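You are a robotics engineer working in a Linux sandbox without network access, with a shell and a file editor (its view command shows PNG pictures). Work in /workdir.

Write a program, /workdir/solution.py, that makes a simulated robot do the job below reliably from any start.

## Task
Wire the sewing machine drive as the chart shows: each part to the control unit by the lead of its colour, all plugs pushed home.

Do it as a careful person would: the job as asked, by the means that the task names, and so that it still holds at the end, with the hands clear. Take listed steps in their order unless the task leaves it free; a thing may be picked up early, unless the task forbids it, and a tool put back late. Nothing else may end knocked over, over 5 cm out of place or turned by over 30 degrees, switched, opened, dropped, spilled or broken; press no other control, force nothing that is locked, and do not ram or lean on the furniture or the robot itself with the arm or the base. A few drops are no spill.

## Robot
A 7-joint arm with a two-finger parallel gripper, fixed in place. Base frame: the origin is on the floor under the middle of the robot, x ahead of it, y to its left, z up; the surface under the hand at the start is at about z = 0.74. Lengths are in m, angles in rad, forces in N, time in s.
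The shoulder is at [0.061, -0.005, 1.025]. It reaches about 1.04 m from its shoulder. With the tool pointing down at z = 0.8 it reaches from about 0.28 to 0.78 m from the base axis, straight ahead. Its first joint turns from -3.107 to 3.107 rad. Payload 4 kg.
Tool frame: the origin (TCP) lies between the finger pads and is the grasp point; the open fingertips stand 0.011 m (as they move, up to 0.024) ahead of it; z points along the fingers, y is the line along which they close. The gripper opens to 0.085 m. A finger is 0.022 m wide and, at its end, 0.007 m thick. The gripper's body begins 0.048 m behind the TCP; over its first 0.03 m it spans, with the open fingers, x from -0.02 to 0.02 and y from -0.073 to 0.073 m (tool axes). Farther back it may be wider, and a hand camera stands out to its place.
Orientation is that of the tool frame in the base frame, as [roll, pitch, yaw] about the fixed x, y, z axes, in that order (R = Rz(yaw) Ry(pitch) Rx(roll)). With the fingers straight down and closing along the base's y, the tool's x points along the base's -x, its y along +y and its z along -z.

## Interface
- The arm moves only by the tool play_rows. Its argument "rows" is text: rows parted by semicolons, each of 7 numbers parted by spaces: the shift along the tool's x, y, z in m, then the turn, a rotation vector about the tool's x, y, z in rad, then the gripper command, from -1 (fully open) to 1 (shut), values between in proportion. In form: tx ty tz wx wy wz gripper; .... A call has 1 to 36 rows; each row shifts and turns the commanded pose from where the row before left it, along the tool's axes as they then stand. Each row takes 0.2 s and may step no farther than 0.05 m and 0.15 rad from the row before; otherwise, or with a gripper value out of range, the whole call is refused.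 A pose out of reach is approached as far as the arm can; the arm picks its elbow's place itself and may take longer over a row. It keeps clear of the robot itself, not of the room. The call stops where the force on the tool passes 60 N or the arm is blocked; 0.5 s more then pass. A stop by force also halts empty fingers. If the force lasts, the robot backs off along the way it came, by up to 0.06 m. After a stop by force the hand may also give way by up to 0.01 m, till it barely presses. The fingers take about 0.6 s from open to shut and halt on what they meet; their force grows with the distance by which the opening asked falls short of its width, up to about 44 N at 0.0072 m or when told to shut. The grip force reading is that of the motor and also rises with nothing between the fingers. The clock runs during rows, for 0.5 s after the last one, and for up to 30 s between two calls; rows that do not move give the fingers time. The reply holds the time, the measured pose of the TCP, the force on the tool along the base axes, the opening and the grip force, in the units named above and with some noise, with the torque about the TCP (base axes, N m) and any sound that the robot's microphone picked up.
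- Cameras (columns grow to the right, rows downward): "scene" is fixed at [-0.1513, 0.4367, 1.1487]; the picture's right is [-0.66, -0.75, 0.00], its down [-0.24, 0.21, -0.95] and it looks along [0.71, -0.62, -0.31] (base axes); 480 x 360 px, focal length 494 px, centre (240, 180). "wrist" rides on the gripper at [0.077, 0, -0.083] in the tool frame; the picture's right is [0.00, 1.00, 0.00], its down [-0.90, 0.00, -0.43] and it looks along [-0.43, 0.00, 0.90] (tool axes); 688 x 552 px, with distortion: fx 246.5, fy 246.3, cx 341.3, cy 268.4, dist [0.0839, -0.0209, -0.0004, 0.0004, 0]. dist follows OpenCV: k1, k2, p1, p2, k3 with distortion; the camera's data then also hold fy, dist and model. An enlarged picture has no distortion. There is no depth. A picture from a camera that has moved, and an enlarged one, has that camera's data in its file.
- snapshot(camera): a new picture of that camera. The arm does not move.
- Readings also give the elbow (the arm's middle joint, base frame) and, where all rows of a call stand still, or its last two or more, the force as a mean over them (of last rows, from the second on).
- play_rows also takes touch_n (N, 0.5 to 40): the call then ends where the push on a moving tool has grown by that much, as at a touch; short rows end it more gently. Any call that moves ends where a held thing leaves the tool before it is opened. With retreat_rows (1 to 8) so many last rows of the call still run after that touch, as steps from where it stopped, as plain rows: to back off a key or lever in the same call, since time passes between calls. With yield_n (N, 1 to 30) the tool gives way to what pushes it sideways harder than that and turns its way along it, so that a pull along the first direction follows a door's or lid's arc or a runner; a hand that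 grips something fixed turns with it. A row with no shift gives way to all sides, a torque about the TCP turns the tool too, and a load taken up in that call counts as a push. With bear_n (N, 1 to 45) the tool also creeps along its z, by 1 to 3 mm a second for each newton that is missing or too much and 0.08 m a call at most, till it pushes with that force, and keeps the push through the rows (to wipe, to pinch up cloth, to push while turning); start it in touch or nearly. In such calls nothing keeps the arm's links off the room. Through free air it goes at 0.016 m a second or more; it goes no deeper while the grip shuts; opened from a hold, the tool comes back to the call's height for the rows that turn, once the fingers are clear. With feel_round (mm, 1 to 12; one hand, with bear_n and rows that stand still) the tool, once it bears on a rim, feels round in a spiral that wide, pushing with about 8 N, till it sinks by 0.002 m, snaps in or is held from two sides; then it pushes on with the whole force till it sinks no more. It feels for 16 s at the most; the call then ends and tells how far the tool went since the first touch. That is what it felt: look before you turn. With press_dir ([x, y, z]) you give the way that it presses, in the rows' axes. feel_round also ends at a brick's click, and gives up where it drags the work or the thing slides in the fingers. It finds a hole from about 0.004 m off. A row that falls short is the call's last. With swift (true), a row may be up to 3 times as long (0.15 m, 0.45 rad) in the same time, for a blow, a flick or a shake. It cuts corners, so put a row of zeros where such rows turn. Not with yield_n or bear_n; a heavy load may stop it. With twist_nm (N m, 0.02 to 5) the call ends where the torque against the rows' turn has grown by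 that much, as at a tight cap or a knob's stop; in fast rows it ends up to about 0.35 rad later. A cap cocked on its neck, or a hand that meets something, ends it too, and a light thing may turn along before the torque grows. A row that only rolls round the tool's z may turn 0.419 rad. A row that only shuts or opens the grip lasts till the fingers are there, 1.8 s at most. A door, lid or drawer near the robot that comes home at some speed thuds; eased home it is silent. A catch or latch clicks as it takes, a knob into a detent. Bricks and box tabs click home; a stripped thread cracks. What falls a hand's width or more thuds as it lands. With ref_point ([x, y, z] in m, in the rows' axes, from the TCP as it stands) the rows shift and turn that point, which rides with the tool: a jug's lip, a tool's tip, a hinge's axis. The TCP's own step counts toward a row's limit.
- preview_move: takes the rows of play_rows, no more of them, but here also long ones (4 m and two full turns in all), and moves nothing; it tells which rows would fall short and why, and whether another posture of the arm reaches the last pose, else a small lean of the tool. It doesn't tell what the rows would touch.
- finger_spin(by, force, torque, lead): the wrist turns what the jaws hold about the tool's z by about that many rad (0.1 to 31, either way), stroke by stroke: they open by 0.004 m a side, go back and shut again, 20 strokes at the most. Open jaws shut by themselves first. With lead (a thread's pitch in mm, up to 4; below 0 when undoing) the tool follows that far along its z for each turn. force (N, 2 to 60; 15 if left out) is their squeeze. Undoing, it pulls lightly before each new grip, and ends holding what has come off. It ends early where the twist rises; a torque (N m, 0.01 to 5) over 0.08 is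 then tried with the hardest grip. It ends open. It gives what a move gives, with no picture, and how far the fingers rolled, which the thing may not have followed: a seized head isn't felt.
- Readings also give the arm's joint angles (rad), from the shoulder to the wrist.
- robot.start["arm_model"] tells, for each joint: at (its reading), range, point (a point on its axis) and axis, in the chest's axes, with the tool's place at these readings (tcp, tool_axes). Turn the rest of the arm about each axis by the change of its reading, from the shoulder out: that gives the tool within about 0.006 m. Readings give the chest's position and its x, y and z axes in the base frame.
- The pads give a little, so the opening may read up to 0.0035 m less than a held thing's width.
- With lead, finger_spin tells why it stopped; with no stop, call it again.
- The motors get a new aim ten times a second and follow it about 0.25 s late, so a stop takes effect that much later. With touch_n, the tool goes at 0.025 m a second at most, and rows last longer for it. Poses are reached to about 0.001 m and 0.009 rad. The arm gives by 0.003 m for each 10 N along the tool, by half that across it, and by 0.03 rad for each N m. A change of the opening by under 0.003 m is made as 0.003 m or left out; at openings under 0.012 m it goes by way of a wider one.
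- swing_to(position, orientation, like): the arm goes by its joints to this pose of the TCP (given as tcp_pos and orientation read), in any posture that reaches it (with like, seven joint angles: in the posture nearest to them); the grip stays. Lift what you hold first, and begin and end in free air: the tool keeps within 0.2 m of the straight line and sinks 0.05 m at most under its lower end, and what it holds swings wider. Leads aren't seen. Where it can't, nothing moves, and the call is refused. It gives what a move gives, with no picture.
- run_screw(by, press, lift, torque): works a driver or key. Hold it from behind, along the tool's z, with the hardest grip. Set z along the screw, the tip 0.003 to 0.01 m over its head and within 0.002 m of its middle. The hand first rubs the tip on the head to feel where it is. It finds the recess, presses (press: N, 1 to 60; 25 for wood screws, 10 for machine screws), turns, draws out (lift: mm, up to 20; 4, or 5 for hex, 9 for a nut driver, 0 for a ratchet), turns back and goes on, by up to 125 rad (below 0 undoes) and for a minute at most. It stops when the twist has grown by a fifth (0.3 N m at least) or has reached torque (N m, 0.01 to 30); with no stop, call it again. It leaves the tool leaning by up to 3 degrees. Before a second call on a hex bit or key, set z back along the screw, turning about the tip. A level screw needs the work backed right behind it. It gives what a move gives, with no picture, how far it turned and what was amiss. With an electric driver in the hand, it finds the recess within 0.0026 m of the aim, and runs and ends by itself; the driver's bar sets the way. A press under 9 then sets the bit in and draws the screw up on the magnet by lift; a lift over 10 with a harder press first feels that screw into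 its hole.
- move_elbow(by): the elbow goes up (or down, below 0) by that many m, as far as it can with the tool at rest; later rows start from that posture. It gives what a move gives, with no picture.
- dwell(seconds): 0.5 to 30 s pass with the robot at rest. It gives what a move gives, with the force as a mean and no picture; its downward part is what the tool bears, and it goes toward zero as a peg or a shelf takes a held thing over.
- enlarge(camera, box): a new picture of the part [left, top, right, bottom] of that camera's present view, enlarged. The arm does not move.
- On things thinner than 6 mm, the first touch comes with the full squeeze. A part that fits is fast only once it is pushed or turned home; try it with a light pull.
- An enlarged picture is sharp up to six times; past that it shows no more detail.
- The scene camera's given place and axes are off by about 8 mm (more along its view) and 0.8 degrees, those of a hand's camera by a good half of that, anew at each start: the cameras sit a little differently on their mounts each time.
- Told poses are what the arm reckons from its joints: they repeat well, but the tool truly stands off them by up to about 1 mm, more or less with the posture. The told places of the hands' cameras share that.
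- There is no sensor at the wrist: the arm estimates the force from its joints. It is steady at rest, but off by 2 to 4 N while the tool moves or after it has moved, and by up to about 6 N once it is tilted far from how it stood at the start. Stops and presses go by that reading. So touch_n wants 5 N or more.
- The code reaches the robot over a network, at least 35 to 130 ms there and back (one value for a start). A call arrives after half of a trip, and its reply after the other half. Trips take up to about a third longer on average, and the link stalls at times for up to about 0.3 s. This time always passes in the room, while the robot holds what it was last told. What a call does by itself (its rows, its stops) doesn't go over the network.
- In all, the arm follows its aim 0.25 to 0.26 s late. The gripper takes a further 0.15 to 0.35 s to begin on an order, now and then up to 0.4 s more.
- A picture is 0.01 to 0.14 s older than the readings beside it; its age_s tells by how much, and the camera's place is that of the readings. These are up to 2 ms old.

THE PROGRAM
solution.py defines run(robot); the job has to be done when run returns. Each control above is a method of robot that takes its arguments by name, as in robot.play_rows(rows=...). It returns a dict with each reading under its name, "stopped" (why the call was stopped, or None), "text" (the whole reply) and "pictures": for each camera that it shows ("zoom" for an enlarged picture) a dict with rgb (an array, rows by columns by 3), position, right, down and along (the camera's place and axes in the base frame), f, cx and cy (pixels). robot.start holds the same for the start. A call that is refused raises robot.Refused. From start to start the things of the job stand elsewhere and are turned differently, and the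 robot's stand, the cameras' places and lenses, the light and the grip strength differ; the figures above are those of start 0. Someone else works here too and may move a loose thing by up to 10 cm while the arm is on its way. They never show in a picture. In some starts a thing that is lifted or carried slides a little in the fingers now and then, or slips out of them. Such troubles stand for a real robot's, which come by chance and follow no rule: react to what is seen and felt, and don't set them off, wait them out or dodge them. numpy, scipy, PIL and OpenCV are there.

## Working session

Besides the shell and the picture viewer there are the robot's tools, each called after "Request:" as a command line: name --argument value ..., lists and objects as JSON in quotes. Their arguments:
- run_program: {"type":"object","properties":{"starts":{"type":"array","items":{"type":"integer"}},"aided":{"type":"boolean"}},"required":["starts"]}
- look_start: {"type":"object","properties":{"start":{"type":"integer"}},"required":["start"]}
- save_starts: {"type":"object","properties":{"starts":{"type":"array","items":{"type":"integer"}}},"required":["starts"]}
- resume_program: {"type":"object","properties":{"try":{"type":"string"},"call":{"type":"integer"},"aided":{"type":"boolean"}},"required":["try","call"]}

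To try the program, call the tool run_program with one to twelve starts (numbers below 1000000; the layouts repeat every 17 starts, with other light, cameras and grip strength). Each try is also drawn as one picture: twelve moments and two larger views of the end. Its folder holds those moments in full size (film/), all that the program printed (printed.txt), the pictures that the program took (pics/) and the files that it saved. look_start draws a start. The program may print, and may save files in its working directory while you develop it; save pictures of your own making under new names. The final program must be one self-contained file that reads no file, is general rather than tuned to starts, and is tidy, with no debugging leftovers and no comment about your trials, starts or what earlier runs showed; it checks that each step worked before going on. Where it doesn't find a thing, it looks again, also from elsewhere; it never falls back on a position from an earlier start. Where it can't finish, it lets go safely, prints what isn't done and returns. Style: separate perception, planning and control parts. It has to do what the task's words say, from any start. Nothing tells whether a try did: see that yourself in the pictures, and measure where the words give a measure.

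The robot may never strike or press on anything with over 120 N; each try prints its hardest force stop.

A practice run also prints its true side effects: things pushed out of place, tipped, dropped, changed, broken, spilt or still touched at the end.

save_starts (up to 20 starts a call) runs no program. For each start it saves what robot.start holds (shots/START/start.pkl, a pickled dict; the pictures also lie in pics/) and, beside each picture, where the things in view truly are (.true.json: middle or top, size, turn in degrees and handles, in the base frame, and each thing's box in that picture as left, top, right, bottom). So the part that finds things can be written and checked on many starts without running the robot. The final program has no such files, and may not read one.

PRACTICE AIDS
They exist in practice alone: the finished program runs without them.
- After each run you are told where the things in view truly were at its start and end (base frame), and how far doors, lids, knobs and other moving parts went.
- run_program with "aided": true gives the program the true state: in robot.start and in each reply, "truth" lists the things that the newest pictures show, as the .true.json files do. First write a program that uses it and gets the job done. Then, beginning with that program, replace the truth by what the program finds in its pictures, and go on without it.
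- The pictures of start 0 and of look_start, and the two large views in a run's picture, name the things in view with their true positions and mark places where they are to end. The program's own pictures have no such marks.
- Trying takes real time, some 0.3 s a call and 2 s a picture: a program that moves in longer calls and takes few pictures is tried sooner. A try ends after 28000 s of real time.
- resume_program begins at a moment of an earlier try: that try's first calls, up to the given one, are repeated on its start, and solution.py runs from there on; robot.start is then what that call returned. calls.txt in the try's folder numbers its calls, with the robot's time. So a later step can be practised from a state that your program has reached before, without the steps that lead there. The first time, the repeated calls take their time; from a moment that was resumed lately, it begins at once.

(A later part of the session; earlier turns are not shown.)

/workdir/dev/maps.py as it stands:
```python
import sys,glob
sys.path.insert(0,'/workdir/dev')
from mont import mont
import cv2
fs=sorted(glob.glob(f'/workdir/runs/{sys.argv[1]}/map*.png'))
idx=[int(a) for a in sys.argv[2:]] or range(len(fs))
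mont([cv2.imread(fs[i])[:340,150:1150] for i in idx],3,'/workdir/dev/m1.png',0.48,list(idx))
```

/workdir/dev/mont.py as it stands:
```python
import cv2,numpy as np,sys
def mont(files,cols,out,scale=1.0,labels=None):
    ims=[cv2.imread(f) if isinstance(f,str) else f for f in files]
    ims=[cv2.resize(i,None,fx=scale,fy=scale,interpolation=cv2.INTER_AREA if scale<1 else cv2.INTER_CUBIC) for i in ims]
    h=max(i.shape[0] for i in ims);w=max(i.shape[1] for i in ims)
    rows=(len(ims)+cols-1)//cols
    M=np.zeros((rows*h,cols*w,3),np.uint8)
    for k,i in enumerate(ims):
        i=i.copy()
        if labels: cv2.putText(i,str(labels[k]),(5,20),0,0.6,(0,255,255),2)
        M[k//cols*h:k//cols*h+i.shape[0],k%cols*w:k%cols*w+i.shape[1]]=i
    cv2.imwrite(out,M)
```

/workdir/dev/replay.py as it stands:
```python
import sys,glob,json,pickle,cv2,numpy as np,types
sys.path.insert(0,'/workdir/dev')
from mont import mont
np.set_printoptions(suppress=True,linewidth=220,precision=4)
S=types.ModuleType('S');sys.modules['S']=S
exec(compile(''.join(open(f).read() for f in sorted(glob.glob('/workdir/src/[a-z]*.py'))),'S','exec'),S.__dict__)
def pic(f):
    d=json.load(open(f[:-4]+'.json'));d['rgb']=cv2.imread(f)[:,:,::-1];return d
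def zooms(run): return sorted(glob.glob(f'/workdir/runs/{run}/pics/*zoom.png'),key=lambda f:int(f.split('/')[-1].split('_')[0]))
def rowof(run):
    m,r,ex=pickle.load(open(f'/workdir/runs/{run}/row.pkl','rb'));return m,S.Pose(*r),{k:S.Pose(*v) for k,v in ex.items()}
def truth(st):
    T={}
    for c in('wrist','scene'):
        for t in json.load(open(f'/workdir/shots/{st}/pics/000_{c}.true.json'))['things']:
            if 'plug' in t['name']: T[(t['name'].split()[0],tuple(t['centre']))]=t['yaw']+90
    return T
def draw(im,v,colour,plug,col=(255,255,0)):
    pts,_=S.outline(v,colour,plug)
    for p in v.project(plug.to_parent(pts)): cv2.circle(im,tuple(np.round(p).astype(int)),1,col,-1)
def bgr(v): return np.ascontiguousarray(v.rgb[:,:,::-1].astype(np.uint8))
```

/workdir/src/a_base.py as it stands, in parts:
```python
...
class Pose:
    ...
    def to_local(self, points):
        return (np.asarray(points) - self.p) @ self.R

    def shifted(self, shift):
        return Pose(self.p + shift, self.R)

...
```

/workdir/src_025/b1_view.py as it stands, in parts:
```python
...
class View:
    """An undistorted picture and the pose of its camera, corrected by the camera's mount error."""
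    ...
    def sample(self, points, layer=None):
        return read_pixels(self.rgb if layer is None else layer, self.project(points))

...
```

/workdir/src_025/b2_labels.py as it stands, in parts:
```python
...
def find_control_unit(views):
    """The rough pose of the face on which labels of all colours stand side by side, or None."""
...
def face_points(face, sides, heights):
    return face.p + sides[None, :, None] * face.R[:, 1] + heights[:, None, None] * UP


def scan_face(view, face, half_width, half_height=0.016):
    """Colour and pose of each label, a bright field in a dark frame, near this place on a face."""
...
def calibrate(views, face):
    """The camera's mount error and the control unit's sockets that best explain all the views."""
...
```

View /workdir/dev/m1.png

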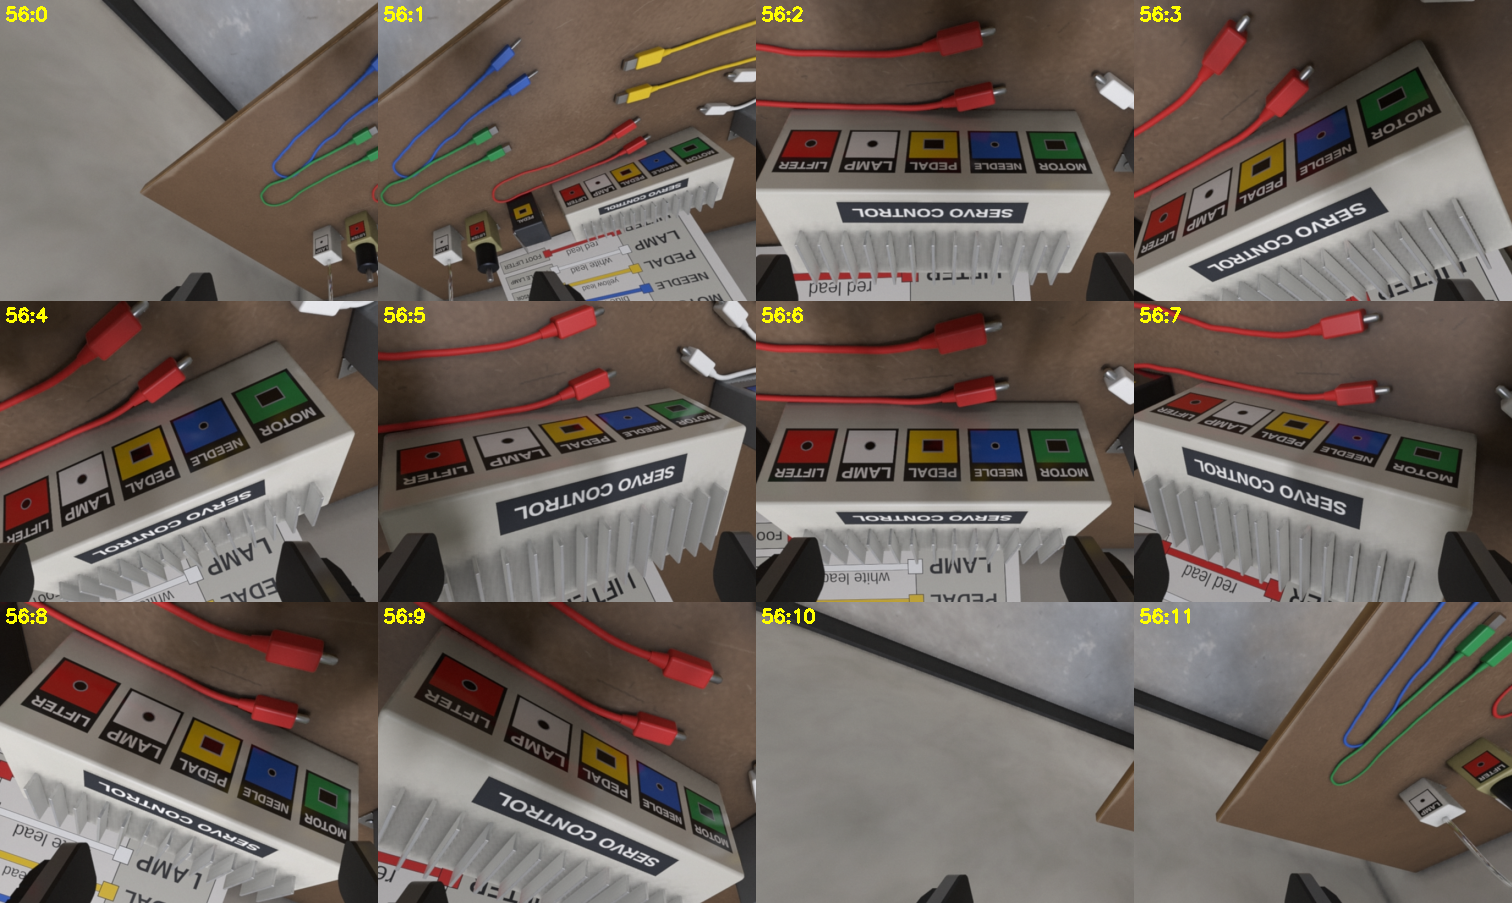

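```bash
cd /workdir && cat src/b2_labels.py
```

```text
# --------------------------------------------------------------------------------------------
# Perception: the sockets, by their coloured labels
#
# The pose of a face or a socket has x into the device, y to the left and z up.
# --------------------------------------------------------------------------------------------

def label_blobs(view):
    """Colour and place of every coloured patch that has the size of a label."""
    blobs = []
    for colour in ("green", "blue", "yellow", "red"):
        count, parts = cv2.connectedComponents((colour_match(view.rgb, colour) > 0.5).astype(np.uint8))
        for part in np.flatnonzero(np.bincount(parts.ravel(), minlength=count) > 25)[1:]:
            pixels = np.argwhere(parts == part)[:, ::-1].astype(float)
            centre = view.on_plane(pixels.mean(0), UP * (TABLE_Z + SOCKET_HEIGHT), UP)
            sight = centre - view.camera.p
            facing = level_pose(centre, np.arctan2(sight[1], sight[0]))
            _, width, height = np.ptp(facing.to_local(view.on_plane(pixels, centre, facing.R[:, 0])), axis=0)
            if 0.012 < width < 0.045 and 0.018 < height < 0.08 and np.linalg.norm(sight) < 0.9:
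                blobs.append((colour, centre))
    return blobs


def find_control_unit(views):
    """The rough pose of the face on which labels of all colours stand side by side, or None."""
    blobs = []
    for colour, centre in (blob for view in views for blob in label_blobs(view)):
        if all(np.linalg.norm(centre - other) > 0.02 for _, other in blobs):
            blobs.append((colour, centre))
    colours = np.array([colour for colour, _ in blobs])
    centres = np.array([centre for _, centre in blobs])
    best, most = None, 0
    for a in centres:
        for b in centres:
            face = level_pose((a + b) / 2, np.arctan2(b[1] - a[1], b[0] - a[0]) - np.pi / 2)
            if not 0.11 < np.linalg.norm(b - a) < 0.2 or face.R[:, 0] @ direction(azimuth(face.p)) < 0.5:
                continue
            depth, side, _ = face.to_local(centres).T
            in_row = np.abs(depth) < 0.007
            on_unit = in_row & (np.abs(side) < np.linalg.norm(b - a) / 2 + 0.01)
            support = in_row.sum() + np.linalg.norm(b - a)
            if len(set(colours[on_unit])) == 4 and support > most:
                slope, offset = np.polyfit(side[in_row], depth[in_row], 1)
                best, most = face.nudged(np.array([offset, 0, 0, 0, 0, -slope])), support
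    return best


def face_points(face, sides, heights):
    return face.p + sides[None, :, None] * face.R[:, 1] + heights[:, None, None] * UP


def scan_face(view, face, half_width, half_height=0.016):
    """Colour and pose of each label, a bright field in a dark frame, near this place on a face."""
    cell, band = 0.0004, 4
    sides = np.arange(-half_width - 0.019, half_width + 0.019, cell)
    heights = np.arange(-half_height - 0.016, half_height + 0.016, cell)
    points = face_points(face, sides, heights)
    picture = view.sample(points)
    value = np.log(picture.max(2) + 20)
    half_x, half_y = np.round(LABEL_SIZE / cell / 2).astype(int)
    upright, level = cv2.blur(value, (band - 1, 2 * half_y - 9)), cv2.blur(value, (2 * half_x - 9, band - 1))
    steps = [np.roll(strip, sign * (half - band // 2), axis) - np.roll(strip, sign * (half + band // 2), axis)
             for strip, half, axis in ((upright, half_x, 1), (level, half_y, 0)) for sign in (-1, 1)]
    score = (np.min(steps, 0) + np.mean(steps, 0)) / 2 * (np.min(steps, 0) > 0.08) * view.shows(points)
    score[:, np.abs(sides) > half_width] = 0
    score[np.abs(heights) > half_height] = 0
    labels = []
    while score.max() > 0.25:
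        row, column = np.unravel_index(score.argmax(), score.shape)
        score[:, max(0, column - 2 * half_x):column + 2 * half_x] = 0
        field = picture[row - half_y + band:row + half_y - band, column - half_x + band:column + half_x - band]
        shares = {colour: colour_match(field, colour).mean() for colour in COLOURS}
        colour = max(shares, key=shares.get)
        if shares[colour] > 0.5:
            labels.append((colour, Pose(points[row, column], face.R)))
    return labels


def label_edges(view, label):
    """Pixels on the four edges of a label's field, and each edge's outward way in the label's axes."""
    pixels, outward = [], []
    across = np.arange(-0.0016, 0.00161, 0.0001)
    half = np.array([0, *LABEL_SIZE]) / 2
    for normal in np.array([[0, 1, 0], [0, -1, 0], [0, 0, 1], [0, 0, -1]], float):
        along = np.abs(normal[[0, 2, 1]])
        lines = normal * (half + across[None, :, None]) + along * half * np.linspace(-0.85, 0.85, 10)[:, None, None]
        value = np.mean([view.sample(label.to_parent(lines + along * shift)).max(2)
                         for shift in np.linspace(-0.0008, 0.0008, 7)], 0)
        for line, fall in zip(lines, -gaussian_filter1d(value, 1.5, axis=1, order=1)):
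            weight = np.clip(fall - 0.4 * fall.max(), 0, None)
            if fall.max() > 2 and weight[0] == weight[-1] == 0:
                pixels.append(view.project(label.to_parent(weight @ line / weight.sum())))
                outward.append(normal)
    return np.array(pixels).reshape(-1, 2), np.array(outward).reshape(-1, 3)


def edge_errors(view, label, edges):
    """How far, in mm, the edges that were seen lie outside those of a label with this pose."""
    pixels, outward = edges
    local = label.to_local(view.on_plane(pixels, label.p, label.R[:, 0]))
    return 1000 * ((local * outward).sum(1) - np.abs(outward[:, 1:]) @ LABEL_SIZE / 2)


def calibrate(views, face):
    """The camera's mount error and the control unit's sockets that best explain all the views."""
    sightings = [(view, colour, label, label_edges(view, label))
                 for view in views for colour, label in scan_face(view, face, 0.12, 0.025)]
    seen = [[label.p for _, name, label, _ in sightings if name == colour] for colour in COLOURS]
    if min(map(len, seen)) < 2 or len(sightings) < 20:
        return None

    def sockets(x):
        return {colour: level_pose(x[7 + 3 * i:10 + 3 * i], x[6]) for i, colour in enumerate(COLOURS)}

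    def errors(x):
        poses = sockets(x)
        for view in views:
            view.camera = view.told.nudged(x[:6])
        return np.concatenate([edge_errors(view, poses[colour], edges) for view, colour, _, edges in sightings])

    guess = np.concatenate([np.zeros(6), [face.heading], *(np.median(places, 0) for places in seen)])
    fit = least_squares(errors, guess, loss="soft_l1", f_scale=0.1, x_scale="jac")
    if np.median(np.abs(fit.fun)) > 0.25:
        return None
    return fit.x[:6], sockets(fit.x)


def measure_socket(view, socket, colour):
    """The exact pose of a socket from one close view, or None if its label isn't there."""
    found = [label for name, label in scan_face(view, socket, 0.012) if name == colour]
    if not found:
        return None
    socket = found[0]
    for _ in range(2):
        edges = label_edges(view, socket)
        if len(edges[0]) < 28:
            return None
        fit = least_squares(lambda x: edge_errors(view, level_pose(x[:3], x[3]), edges),
                            [*socket.p, socket.heading], loss="soft_l1", f_scale=0.05, x_scale="jac")
        socket = level_pose(fit.x[:3], fit.x[3])
    return socket


def realigned(view, socket):
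    """The socket, shifted level to where this view shows it. A plug may hide some of its label."""
    for _ in range(2):
        edges = label_edges(view, socket)
        if len(edges[0]) >= 16:
            shift = least_squares(lambda x: edge_errors(view, socket.shifted([*x, 0]), edges), [0, 0],
                                  loss="cauchy", f_scale=0.1, x_scale="jac").x
            socket = socket.shifted([*np.clip(shift, -0.001, 0.001), 0])
    return socket
```

```bash
cd /workdir/dev && cat > t21.py <<'E'
from replay import *
Z=zooms('027_start56');m=np.zeros(6)
print(len(Z))
i=0
while i<len(Z)-1:
    face=S.find_control_unit([S.View(pic(Z[i]),m),S.View(pic(Z[i+1]),m)]);i+=2
    print(i,face and (face.p,np.degrees(face.heading)))
    if face is None: continue
    vs=[S.View(pic(z),m) for z in Z[i:i+8]];i+=8
    for v in vs: print('  ',[(c[0],*(face.to_local(l.p)[1:]*1000).round().astype(int).tolist()) for c,l in S.scan_face(v,face,0.12,0.025)])
    print(S.calibrate(vs,face) is not None)
E
python t21.py; cd ..; grep -E "put down|stop: out" runs/027_start58/log.txt | head -9| cut -c1-150;  grep -E "put down|stop: out" runs/027_start51/log.txt | sed -n 9,30p | cut -c1-200;  python dev/maps.py 027_start58 1 2 3 5 9 11; cp dev/m1.png dev/m2.png; python dev/maps.py 027_start51 15 17 18 21 26 31 35 40 43; python -c "
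import cv2,numpy as np
cv2.imwrite('dev/m1.png',np.vstack([cv2.imread('dev/m2.png'),cv2.imread('dev/m1.png')]))"
```

```text
38
2 (array([0.5328, 0.4296, 0.782 ]), np.float64(45.866569103316166))
   []
   []
   [('w', -69, 11)]
   []
   []
   []
   []
   []
False
12 None
14 (array([0.5416, 0.4232, 0.782 ]), np.float64(45.49319262561165))
   []
   []
   [('w', -58, 10)]
   []
   [('w', -55, 11)]
   []
   []
   []
False
24 None
26 None
28 None
30 (array([0.5367, 0.4262, 0.782 ]), np.float64(45.68323923923827))
   []
   []
   [('w', -64, 11)]
   []
   []
   []
   []
   []
False
   put down at [-135. -113.    6.] -23 roll 54
   put down at [-113.  -90.    6.] -23 roll -54
   put down at [-154. -124.    6.] -23 roll -54
   put down at [-130. -107.    6.] -23 roll 54
   put down at [-167. -147.    6.] -23 roll 54
   put down at [-139. -148.    6.] -23 roll -54
   put down at [-117.  -98.    6.] -23 roll -54
   put down at [-152. -137.    6.] -23 roll 54
   put down at [-196.   12.    6.] 2 roll 0
   put down at [-141.  -58.    6.] 11 roll -54
   put down at [-162.  -18.    6.] 23 roll 54
   put down at [-203. -106.    6.] 23 roll 54
     stop: out of reach ; ([-1.269, 1.286, -0.752, 0.714, -3.058, -2.051, 0.972], [0.3751, -0.3458, 0.8987], [2.182, 0.169, -2.962], [-3.6, 0.9, 2.1], 0.0297)
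     stop: out of reach ; ([-1.281, 1.278, -0.757, 0.705, -3.053, -2.056, 0.981], [0.3713, -0.3527, 0.9039], [2.197, 0.178, -2.967], [-0.6, 3.1, -1.2], 0.0297)
     stop: out of reach ; ([-1.281, 1.278, -0.757, 0.705, -3.053, -2.056, 0.981], [0.3711, -0.3526, 0.9038], [2.195, 0.176, -2.967], [-0.6, 3.0, -1.2], 0.0297)
     stop: out of reach ; ([-1.285, 1.272, -0.759, 0.712, -3.053, -2.054, 0.979], [0.3707, -0.3517, 0.9055], [2.197, 0.176, -2.967], [-0.7, 1.7, -1.7], 0.0297)
   put down at [-171. -122.    6.] 23 roll -54
     stop: out of reach ; ([-1.15, 1.766, -1.206, 2.529, -0.29, -2.046, -0.649], [0.4556, -0.2494, 0.7711], [-2.17, 0.201, -2.468], [0.6, 2.2, 1.5], 0.0207)
   put down at [-143. -246.    6.] -102 roll 0
   put down at [-196. -261.    6.] 23 roll 54
     stop: out of reach ; ([-1.229, 1.379, -0.555, 0.557, -3.051, -2.053, 1.211], [0.3555, -0.3911, 0.8301], [2.264, 0.188, -2.902], [-1.5, 2.2, 2.5], 0.0131)
     stop: out of reach ; ([-1.237, 1.454, -0.548, 0.515, -3.063, -2.051, 1.204], [0.3523, -0.3909, 0.7974], [2.22, 0.185, -2.95], [-1.5, 2.0, 1.0], 0.0131)
     stop: out of reach ; ([-1.237, 1.492, -0.531, 0.452, -3.053, -2.053, 1.232], [0.3483, -0.4037, 0.7795], [2.243, 0.187, -2.958], [-1.0, 2.8, -0.7], 0.0207)
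     stop: out of reach ; ([-1.248, 1.47, -0.536, 0.471, -3.049, -2.053, 1.234], [0.3446, -0.4063, 0.7887], [2.25, 0.19, -2.956], [-0.9, 1.7, 0.0], 0.0297)
     stop: out of reach ; ([-1.253, 1.452, -0.543, 0.489, -3.049, -2.054, 1.225], [0.3437, -0.4055, 0.7974], [2.25, 0.19, -2.956], [-2.6, 0.5, 0.2], 0.0297)
     stop: out of reach ; ([-1.269, 1.433, -0.548, 0.475, -3.042, -2.061, 1.232], [0.3382, -0.4167, 0.8089], [2.276, 0.195, -2.964], [-2.0, 3.0, -1.6], 0.0297)
     stop: out of reach ; ([-1.278, 1.417, -0.552, 0.506, -3.04, -2.044, 1.232], [0.3369, -0.4156, 0.8115], [2.283, 0.199, -2.96], [-2.1, 2.0, 0.5], 0.0297)
     stop: out of reach ; ([-1.281, 1.398, -0.557, 0.513, -3.042, -2.054, 1.225], [0.3356, -0.4162, 0.8232], [2.283, 0.199, -2.962], [-2.8, 1.2, 0.1], 0.0297)
   put down at [-203. -146.    6.] 23 roll 54
     stop: out of reach ; ([-1.333, 1.4, -0.745, 0.586, -3.058, -2.054, 1.045], [0.3581, -0.3876, 0.8549], [2.164, 0.237, -3.074], [-2.8, 2.0, -1.2], 0.0297)
     stop: out of reach ; ([-1.356, 1.379, -0.75, 0.597, -3.051, -2.047, 1.051], [0.3504, -0.3961, 0.8625], [2.189, 0.244, -3.084], [-2.1, -0.6, -1.0], 0.0297)
```

View /workdir/dev/m1.png

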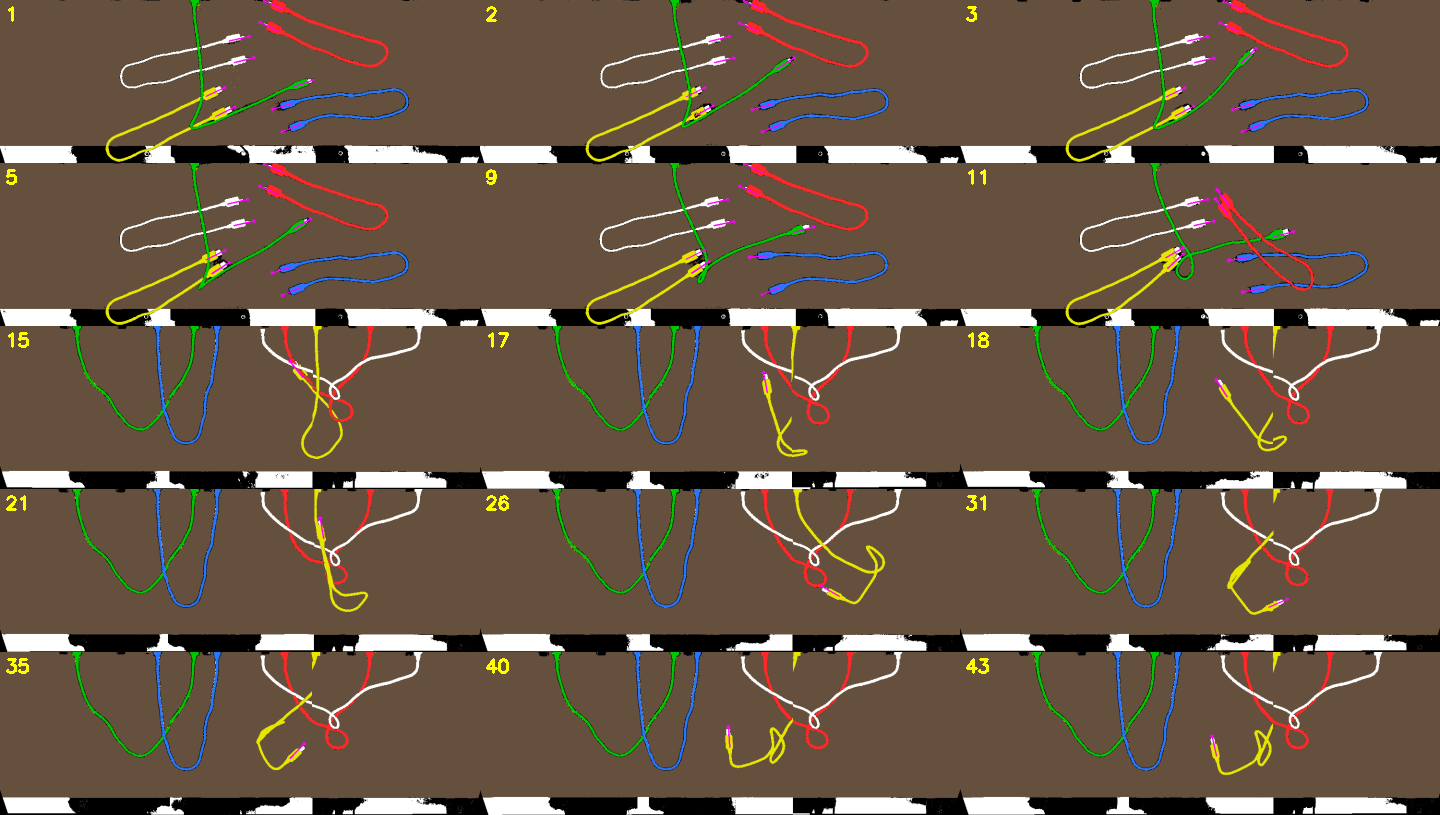

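```bash
cd /workdir/dev && cat > t22.py <<'E'
from replay import *
ims=[]
for run in ('027_start56','025_start5'):
    Z=zooms(run);m=np.zeros(6)
    face=S.find_control_unit([S.View(pic(Z[0]),m),S.View(pic(Z[1]),m)]);print(face.p,np.degrees(face.heading))
    for z in (Z[2],Z[6],Z[9]):
        v=S.View(pic(z),m)
        pts=S.face_points(face,np.arange(0.13,-0.13,-0.0004),np.arange(0.04,-0.04,-0.0004))
        ims.append(np.ascontiguousarray(v.sample(pts)[:,:,::-1].astype(np.uint8)))
    for d in (-0.02,-0.01,0,0.01,0.02,0.03):
        f=face.shifted(d*face.R[:,0]);print(d,[len(S.scan_face(S.View(pic(z),m),f,0.12,0.025)) for z in Z[2:10]])
print(rowof('025_start5')[1].p,rowof('025_start5')[0])
cv2.imwrite('m1.png',np.hstack([np.vstack(ims[:3]),np.vstack(ims[3:])]))
E
python t22.py; for r in ../runs/02[3-7]_*; do grep -h mount $r/log.txt; done
```

```text
[0.5328 0.4296 0.782 ] 45.866569103316166
-0.02 [4, 3, 5, 0, 5, 0, 5, 0]
-0.01 [5, 5, 5, 4, 5, 5, 5, 5]
0 [0, 0, 1, 0, 0, 0, 0, 0]
0.01 [0, 1, 2, 3, 2, 0, 2, 1]
0.02 [3, 0, 1, 0, 2, 2, 2, 1]
0.03 [1, 0, 0, 0, 0, 0, 0, 0]
[0.5321 0.4288 0.782 ] 44.98650064199868
-0.02 [0, 0, 0, 0, 1, 0, 0, 0]
-0.01 [5, 5, 5, 4, 5, 4, 5, 5]
0 [5, 5, 3, 0, 3, 0, 0, 0]
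0.01 [1, 0, 0, 0, 0, 0, 1, 0]
0.02 [2, 1, 1, 0, 2, 0, 2, 0]
0.03 [2, 0, 1, 0, 2, 0, 1, 0]
[0.5326 0.4199 0.74  ] [-0.004  -0.0006  0.0063 -0.      0.0026 -0.0074]
mount [ 0.0004 -0.0054  0.0041 -0.0084 -0.0082  0.0072] 10 sockets
mount [-0.0016 -0.0039  0.0048 -0.0038 -0.0052 -0.0018] 10 sockets
mount [-0.0026  0.0018  0.0036 -0.0055 -0.0035  0.0061] 10 sockets
mount [ 0.0008  0.0033  0.0013  0.0043 -0.0052  0.012 ] 10 sockets
mount [ 0.0023 -0.0007 -0.0019  0.0004 -0.0044  0.0013] 10 sockets
mount [ 0.0055  0.0027 -0.0056  0.0011 -0.0085  0.0096] 10 sockets
mount [-0.0002  0.0013 -0.0027 -0.0084  0.005   0.0019] 10 sockets
mount [-0.0051  0.0015  0.0075  0.0073  0.0097 -0.0173] 10 sockets
mount [-0.0032  0.0043 -0.0026  0.0031 -0.0031  0.0028] 10 sockets
mount [-0.0045 -0.0006  0.0063  0.0002  0.0042 -0.0069] 10 sockets
mount [ 0.0012 -0.0036  0.0099 -0.0069 -0.0012  0.0053] 10 sockets
mount [ 0.0003  0.0013 -0.0012 -0.002  -0.0102 -0.0061] 10 sockets
mount [ 0.0006  0.0047  0.0019 -0.0068 -0.0053 -0.0037] 10 sockets
mount [-0.0002  0.0008 -0.0026 -0.0094  0.0057  0.0035] 10 sockets
mount [-0.0001 -0.0001  0.0006 -0.0087  0.0026 -0.0099] 10 sockets
mount [-0.004  -0.0006  0.0063 -0.      0.0026 -0.0074] 10 sockets
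mount [-0.0016 -0.0021 -0.0085 -0.0023 -0.0031 -0.0029] 10 sockets
mount [-0.      0.0014 -0.0012 -0.002  -0.0088 -0.006 ] 10 sockets
mount [ 0.0005  0.0049  0.0029 -0.005  -0.0038 -0.0036] 10 sockets
mount [-0.0002  0.0012 -0.0027 -0.009   0.0053  0.0031] 10 sockets
mount [ 0.0009  0.0036  0.0014  0.005  -0.0052  0.0113] 10 sockets
mount [ 0.0021 -0.001  -0.0017 -0.0001 -0.0036  0.0003] 10 sockets
mount [-0.0024  0.0001  0.0005 -0.0041 -0.0037 -0.0036] 10 sockets
mount [ 0.0036 -0.0019 -0.0031 -0.0026  0.0066 -0.0024] 10 sockets
mount [ 0.0039 -0.001  -0.0022 -0.0137 -0.0104  0.0265] 10 sockets
mount [ 0.0008  0.0024  0.0016  0.0034  0.0089 -0.0147] 10 sockets
mount [-0.0067 -0.0021 -0.0068 -0.0024  0.002   0.0056] 10 sockets
```

View /workdir/dev/m1.png

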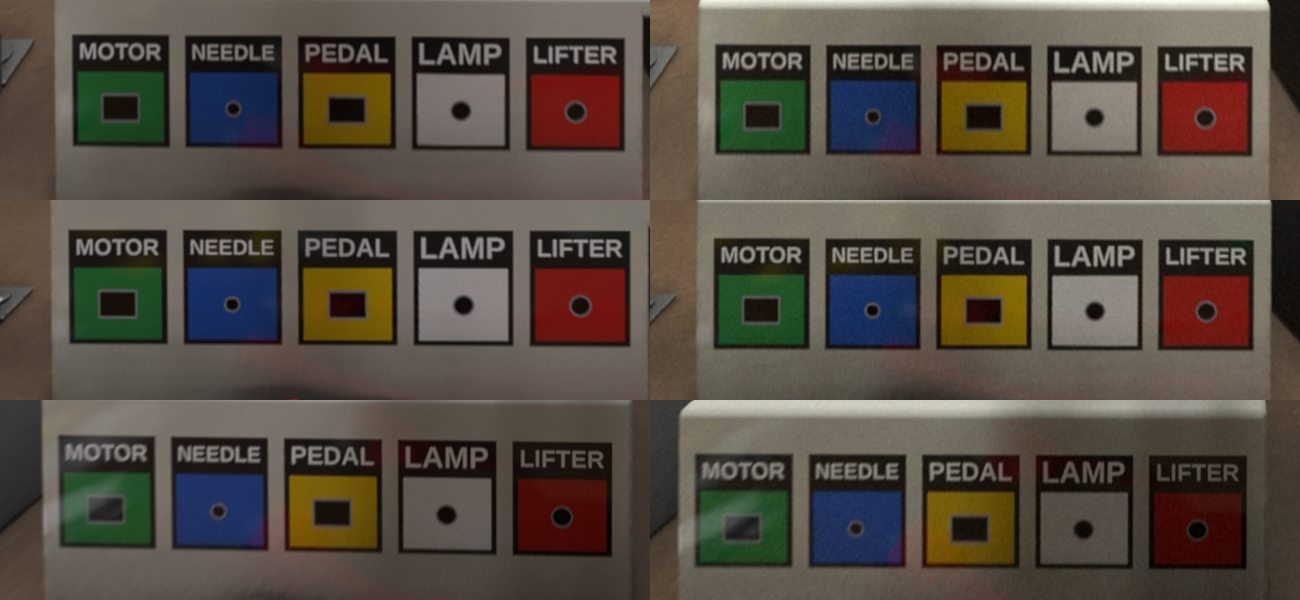

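```bash
cd /workdir && wc -l src/*.py && cat src/a_base.py src/b1_view.py
```

```text
  144 src/a_base.py
   89 src/b1_view.py
  153 src/b2_labels.py
  404 src/b3_plugs.py
  375 src/c_plan.py
  158 src/d_arm.py
   71 src/e1_sockets.py
  369 src/e2_job.py
 1763 total
"""Wires the sewing machine drive: each part to the control unit by the lead of its colour.

The hand camera does all the seeing. It is first calibrated on the socket labels. Then, lead by
lead, a plug is found, gripped, measured in the fingers, pushed home and checked.
"""
from contextlib import suppress
from dataclasses import dataclass
from functools import cache, cached_property
from itertools import combinations, permutations, product

import cv2
import numpy as np
from scipy.ndimage import gaussian_filter, gaussian_filter1d, label
from scipy.optimize import least_squares
from scipy.spatial.transform import Rotation

# --------------------------------------------------------------------------------------------
# The robot and the things of the job (m, rad, N)
# --------------------------------------------------------------------------------------------

UP = np.array([0.0, 0.0, 1.0])
TABLE_Z = 0.74
FULL_OPENING = 0.085
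SHOULDER, SHOULDER_Z = np.array([0.06, 0.0]), 1.025
HAND_LENGTH, WRIST_REACH = 0.31, (0.245, 0.725)
CAMERA_PLACE = np.array([0.077, 0.0, -0.083])
CAMERA_AXES = np.array([[0.0, 1.0, 0.0], [-0.9031, 0.0, -0.4295], [-0.4295, 0.0, 0.9031]]).T

COLOURS = ("green", "blue", "yellow", "white", "red")
SOCKET_HEIGHT = 0.042
LABEL_SIZE = np.array([0.0322, 0.0262])
BODY_LENGTH, BODY_HEIGHT, CORNER_RADIUS = 0.028, 0.013, 0.002
BODY_WIDTH = {"green": 0.016, "blue": 0.013, "yellow": 0.016, "white": 0.013, "red": 0.013}
FLAT_TIPPED = ("green", "yellow")
TIP_LENGTH = {"green": 0.013, "blue": 0.014, "yellow": 0.013, "white": 0.010, "red": 0.010}
CONE_LENGTH, CONE_RADII = 0.010, (0.0045, 0.003)
HOME_GAP = 0.0007
CABLE_WIDTH, CABLE_LENGTH, CABLE_SPAN = 0.0045, 0.47, 0.38


class Setback(Exception):
    """A step didn't work out. The hand lets go and the table is looked at anew."""


# --------------------------------------------------------------------------------------------
# Geometry
# --------------------------------------------------------------------------------------------

def direction(heading):
    return np.array([np.cos(heading), np.sin(heading), 0.0])


def wrap(angle, period=2 * np.pi):
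    return (angle + period / 2) % period - period / 2


def turn(rotation_vector):
    return Rotation.from_rotvec(rotation_vector).as_matrix()


def turn_between(a, b):
    """The rotation vector, in the axes of a, that takes the orientation a to b."""
    return Rotation.from_matrix(a.T @ b).as_rotvec()


def azimuth(point):
    return np.arctan2(point[1] - SHOULDER[1], point[0] - SHOULDER[0])


@dataclass
class Pose:
    """A frame: its origin and its axes (as columns) in a parent frame."""
    p: np.ndarray
    R: np.ndarray

    def __matmul__(self, other):
        return Pose(self.p + self.R @ other.p, self.R @ other.R)

    def inverse(self):
        return Pose(-self.R.T @ self.p, self.R.T)

    def to_parent(self, points):
        return self.p + np.asarray(points) @ self.R.T

    def to_local(self, points):
        return (np.asarray(points) - self.p) @ self.R

    def shifted(self, shift):
        return Pose(self.p + shift, self.R)

    def nudged(self, change):
        """Shifted and turned along its own axes by a vector of six."""
        return self @ Pose(change[:3], turn(change[3:6]))

    @property
    def heading(self):
        return np.arctan2(self.R[1, 0], self.R[0, 0])

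    @property
    def roll(self):
        return np.arctan2(self.R[2, 1], self.R[2, 2])

    def reversed(self):
        return Pose(self.p, self.R @ turn(UP * np.pi))

    def rolled(self, angle):
        return Pose(self.p, self.R @ turn([angle, 0, 0]))


def level_pose(point, heading):
    return Pose(np.array(point, float), turn(UP * heading))


def tool_axes(heading, lean=0.0, roll=0.0):
    """Fingers down and leaning towards the heading, with the camera behind them."""
    return turn(UP * heading) @ turn([roll, 0, 0]) @ turn([0, np.pi - lean, 0])


def ramp(values, low, high):
    return np.clip((values - low) / (high - low), 0, 1)


def winding(heading, point):
    """How far the wrist is from the middle of its range when the tool has this heading at this point."""
    return wrap(heading - azimuth(point) - np.radians(25))


def heading_and_tilt(pose):
    """Splits a tool pose into the heading that the wrist has wound to and the tilt after it."""
    upright = pose.R @ tool_axes(0).T
    _, _, z, w = Rotation.from_matrix(upright).as_quat()
    heading = azimuth(pose.p) + np.radians(25) + winding(2 * np.arctan2(z, w), pose.p)
    return heading, turn_between(turn(UP * heading), upright)


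def steps_between(start, end, stride):
    """Poses on the straight way to the end; the wrist takes the way round that it is able to."""
    (h0, t0), (h1, t1) = heading_and_tilt(start), heading_and_tilt(end)
    angle = np.hypot(h1 - h0, np.linalg.norm(t1 - t0))
    count = max(1, int(np.ceil(max(np.linalg.norm(end.p - start.p) / stride, angle / 0.13))))
    return [Pose(start.p + s * (end.p - start.p),
                 turn(UP * (h0 + s * (h1 - h0))) @ turn(t0 + s * (t1 - t0)) @ tool_axes(0))
            for s in np.arange(1, count + 1) / count]


# --------------------------------------------------------------------------------------------
# Perception: pictures and colours
# --------------------------------------------------------------------------------------------

HUES = {"red": (-3, 17, 0.36), "yellow": (54, 17, 0.36), "green": (130, 42, 0.22), "blue": (215, 32, 0.22)}


class View:
    """An undistorted picture and the pose of its camera, corrected by the camera's mount error."""

    def __init__(self, picture, mount):
        self.rgb = np.asarray(picture["rgb"], np.float32)
        self.focal = picture["f"]
        self.centre = np.array([picture["cx"], picture["cy"]])
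        axes = np.array([picture["right"], picture["down"], picture["along"]]).T
        self.told = Pose(np.array(picture["position"]), Rotation.from_matrix(axes).as_matrix())
        self.camera = self.told.nudged(mount)

    def project(self, points):
        local = self.camera.to_local(points)
        return local[..., :2] / np.maximum(local[..., 2:], 1e-3) * self.focal + self.centre

    def on_plane(self, pixels, origin, normal):
        flat = (np.asarray(pixels) - self.centre) / self.focal
        rays = np.concatenate([flat, np.ones_like(flat[..., :1])], -1) @ self.camera.R.T
        return self.camera.p + rays * ((origin - self.camera.p) @ normal / (rays @ normal))[..., None]

    def shows(self, points):
        pixels = self.project(points)
        return np.all((pixels > 2) & (pixels < np.array(self.rgb.shape[1::-1]) - 3), axis=-1)

    def sample(self, points, layer=None):
        return read_pixels(self.rgb if layer is None else layer, self.project(points))

    @cached_property
    def bare(self):
        """Where the picture shows the brown table top."""
        hue, saturation, value = hsv(self.rgb)
        brown = (hue > 14) & (hue < 40) & (saturation > 0.12) & (value > 20)
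        return (brown & (saturation > 0.55 * np.median(np.append(saturation[brown], 0.3)))).astype(np.float32)

    @cached_property
    def leads(self):
        """For each colour, where the picture shows it. White is told from the table close by."""
        scale = self.focal / max(self.camera.p[2] - TABLE_Z, 0.1)

        def smooth(layer):
            small = cv2.GaussianBlur(cv2.resize(layer, None, fx=1 / 8, fy=1 / 8, interpolation=cv2.INTER_AREA),
                                     (0, 0), 0.015 * scale / 8)
            return cv2.resize(small + 0.02 * small.mean(), layer.shape[::-1]) + 1e-6

        saturation, blue = hsv(self.rgb)[1], self.rgb[..., 2]
        table_saturation, table_blue = (smooth(layer * self.bare) / smooth(self.bare) for layer in (saturation, blue))
        brighter = (blue - table_blue) / np.clip(255 - table_blue, 10, table_blue + 10)
        glare = ramp(np.sort(self.rgb, 2)[..., 1], 235, 248)
        square = np.ones((int(0.008 * scale) * 2 + 1,) * 2, np.uint8)
        layers = {colour: colour_match(self.rgb, colour) for colour in HUES}
        for colour, layer in layers.items():
            layers[colour] = np.maximum(layer, glare * cv2.morphologyEx(layer, cv2.MORPH_CLOSE, square))
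        layers["white"] = (ramp(1 - saturation / table_saturation, 0.2, 0.4) * ramp(brighter, 0.3, 0.55)
                           * (1 - np.max(list(layers.values()), 0)))
        return layers


def read_pixels(layer, places):
    rows = places.reshape(-1, places.shape[-2], 2).astype(np.float32)
    parts = [cv2.remap(layer, rows[first:first + 30000], None, cv2.INTER_LINEAR, borderMode=cv2.BORDER_REPLICATE)
             for first in range(0, len(rows), 30000)]
    return np.concatenate(parts).reshape(places.shape[:-1] + layer.shape[2:])


def disc(size):
    return cv2.getStructuringElement(cv2.MORPH_ELLIPSE, (size, size))


def hsv(rgb):
    return np.moveaxis(cv2.cvtColor(rgb + np.float32(3), cv2.COLOR_RGB2HSV), -1, 0)


def colour_match(rgb, colour):
    """How well each pixel has the colour, from 0 to 1. Any pale shade passes for white."""
    hue, saturation, value = hsv(rgb)
    if colour == "white":
        return ramp(-saturation, -0.36, -0.26)
    middle, reach, least = HUES[colour]
    off = np.abs((hue - middle + 180) % 360 - 180)
    return ramp(reach - off, -3, 3) * ramp(saturation, least - 0.05, least + 0.05) * ramp(value, 20, 35)
```

```bash
cd /workdir && cat src/b2_labels.py
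```

```text
# --------------------------------------------------------------------------------------------
# Perception: the sockets, by their coloured labels
#
# The pose of a face or a socket has x into the device, y to the left and z up.
# --------------------------------------------------------------------------------------------

def label_blobs(view):
    """Colour and place of every coloured patch that has the size of a label."""
    blobs = []
    for colour in ("green", "blue", "yellow", "red"):
        count, parts = cv2.connectedComponents((colour_match(view.rgb, colour) > 0.5).astype(np.uint8))
        for part in np.flatnonzero(np.bincount(parts.ravel(), minlength=count) > 25)[1:]:
            pixels = np.argwhere(parts == part)[:, ::-1].astype(float)
            centre = view.on_plane(pixels.mean(0), UP * (TABLE_Z + SOCKET_HEIGHT), UP)
            sight = centre - view.camera.p
            facing = level_pose(centre, np.arctan2(sight[1], sight[0]))
            _, width, height = np.ptp(facing.to_local(view.on_plane(pixels, centre, facing.R[:, 0])), axis=0)
            if 0.012 < width < 0.045 and 0.018 < height < 0.08 and np.linalg.norm(sight) < 0.9:
                blobs.append((colour, centre))
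    return blobs


def find_control_unit(views):
    """The rough pose of the face on which labels of all colours stand side by side, or None."""
    blobs = []
    for colour, centre in (blob for view in views for blob in label_blobs(view)):
        if all(np.linalg.norm(centre - other) > 0.02 for _, other in blobs):
            blobs.append((colour, centre))
    colours = np.array([colour for colour, _ in blobs])
    centres = np.array([centre for _, centre in blobs])
    best, most = None, 0
    for a in centres:
        for b in centres:
            face = level_pose((a + b) / 2, np.arctan2(b[1] - a[1], b[0] - a[0]) - np.pi / 2)
            if not 0.11 < np.linalg.norm(b - a) < 0.2 or face.R[:, 0] @ direction(azimuth(face.p)) < 0.5:
                continue
            depth, side, _ = face.to_local(centres).T
            in_row = np.abs(depth) < 0.007
            on_unit = in_row & (np.abs(side) < np.linalg.norm(b - a) / 2 + 0.01)
            support = in_row.sum() + np.linalg.norm(b - a)
            if len(set(colours[on_unit])) == 4 and support > most:
                slope, offset = np.polyfit(side[in_row], depth[in_row], 1)
                best, most = face.nudged(np.array([offset, 0, 0, 0, 0, -slope])), support
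    return best


def face_points(face, sides, heights):
    return face.p + sides[None, :, None] * face.R[:, 1] + heights[:, None, None] * UP


def scan_face(view, face, half_width, half_height=0.016):
    """Colour and pose of each label, a bright field in a dark frame, near this place on a face."""
    cell, band = 0.0004, 4
    sides = np.arange(-half_width - 0.019, half_width + 0.019, cell)
    heights = np.arange(-half_height - 0.016, half_height + 0.016, cell)
    points = face_points(face, sides, heights)
    picture = view.sample(points)
    value = np.log(picture.max(2) + 20)
    half_x, half_y = np.round(LABEL_SIZE / cell / 2).astype(int)
    upright, level = cv2.blur(value, (band - 1, 2 * half_y - 9)), cv2.blur(value, (2 * half_x - 9, band - 1))
    steps = [np.roll(strip, sign * (half - band // 2), axis) - np.roll(strip, sign * (half + band // 2), axis)
             for strip, half, axis in ((upright, half_x, 1), (level, half_y, 0)) for sign in (-1, 1)]
    score = (np.min(steps, 0) + np.mean(steps, 0)) / 2 * (np.min(steps, 0) > 0.08) * view.shows(points)
    score[:, np.abs(sides) > half_width] = 0
    score[np.abs(heights) > half_height] = 0
    labels = []
    while score.max() > 0.25:
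        row, column = np.unravel_index(score.argmax(), score.shape)
        score[:, max(0, column - 2 * half_x):column + 2 * half_x] = 0
        field = picture[row - half_y + band:row + half_y - band, column - half_x + band:column + half_x - band]
        shares = {colour: colour_match(field, colour).mean() for colour in COLOURS}
        colour = max(shares, key=shares.get)
        if shares[colour] > 0.5:
            labels.append((colour, Pose(points[row, column], face.R)))
    return labels


def label_edges(view, label):
    """Pixels on the four edges of a label's field, and each edge's outward way in the label's axes."""
    pixels, outward = [], []
    across = np.arange(-0.0016, 0.00161, 0.0001)
    half = np.array([0, *LABEL_SIZE]) / 2
    for normal in np.array([[0, 1, 0], [0, -1, 0], [0, 0, 1], [0, 0, -1]], float):
        along = np.abs(normal[[0, 2, 1]])
        lines = normal * (half + across[None, :, None]) + along * half * np.linspace(-0.85, 0.85, 10)[:, None, None]
        value = np.mean([view.sample(label.to_parent(lines + along * shift)).max(2)
                         for shift in np.linspace(-0.0008, 0.0008, 7)], 0)
        for line, fall in zip(lines, -gaussian_filter1d(value, 1.5, axis=1, order=1)):
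            weight = np.clip(fall - 0.4 * fall.max(), 0, None)
            if fall.max() > 2 and weight[0] == weight[-1] == 0:
                pixels.append(view.project(label.to_parent(weight @ line / weight.sum())))
                outward.append(normal)
    return np.array(pixels).reshape(-1, 2), np.array(outward).reshape(-1, 3)


def edge_errors(view, label, edges):
    """How far, in mm, the edges that were seen lie outside those of a label with this pose."""
    pixels, outward = edges
    local = label.to_local(view.on_plane(pixels, label.p, label.R[:, 0]))
    return 1000 * ((local * outward).sum(1) - np.abs(outward[:, 1:]) @ LABEL_SIZE / 2)


def calibrate(views, face):
    """The camera's mount error and the control unit's sockets that best explain all the views."""
    sightings = [(view, colour, label, label_edges(view, label))
                 for view in views for colour, label in scan_face(view, face, 0.12, 0.025)]
    seen = [[label.p for _, name, label, _ in sightings if name == colour] for colour in COLOURS]
    if min(map(len, seen)) < 2 or len(sightings) < 20:
        return None

    def sockets(x):
        return {colour: level_pose(x[7 + 3 * i:10 + 3 * i], x[6]) for i, colour in enumerate(COLOURS)}

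    def errors(x):
        poses = sockets(x)
        for view in views:
            view.camera = view.told.nudged(x[:6])
        return np.concatenate([edge_errors(view, poses[colour], edges) for view, colour, _, edges in sightings])

    guess = np.concatenate([np.zeros(6), [face.heading], *(np.median(places, 0) for places in seen)])
    fit = least_squares(errors, guess, loss="soft_l1", f_scale=0.1, x_scale="jac")
    if np.median(np.abs(fit.fun)) > 0.25:
        return None
    return fit.x[:6], sockets(fit.x)


def measure_socket(view, socket, colour):
    """The exact pose of a socket from one close view, or None if its label isn't there."""
    found = [label for name, label in scan_face(view, socket, 0.012) if name == colour]
    if not found:
        return None
    socket = found[0]
    for _ in range(2):
        edges = label_edges(view, socket)
        if len(edges[0]) < 28:
            return None
        fit = least_squares(lambda x: edge_errors(view, level_pose(x[:3], x[3]), edges),
                            [*socket.p, socket.heading], loss="soft_l1", f_scale=0.05, x_scale="jac")
        socket = level_pose(fit.x[:3], fit.x[3])
    return socket


def realigned(view, socket):
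    """The socket, shifted level to where this view shows it. A plug may hide some of its label."""
    for _ in range(2):
        edges = label_edges(view, socket)
        if len(edges[0]) >= 16:
            shift = least_squares(lambda x: edge_errors(view, socket.shifted([*x, 0]), edges), [0, 0],
                                  loss="cauchy", f_scale=0.1, x_scale="jac").x
            socket = socket.shifted([*np.clip(shift, -0.001, 0.001), 0])
    return socket
```

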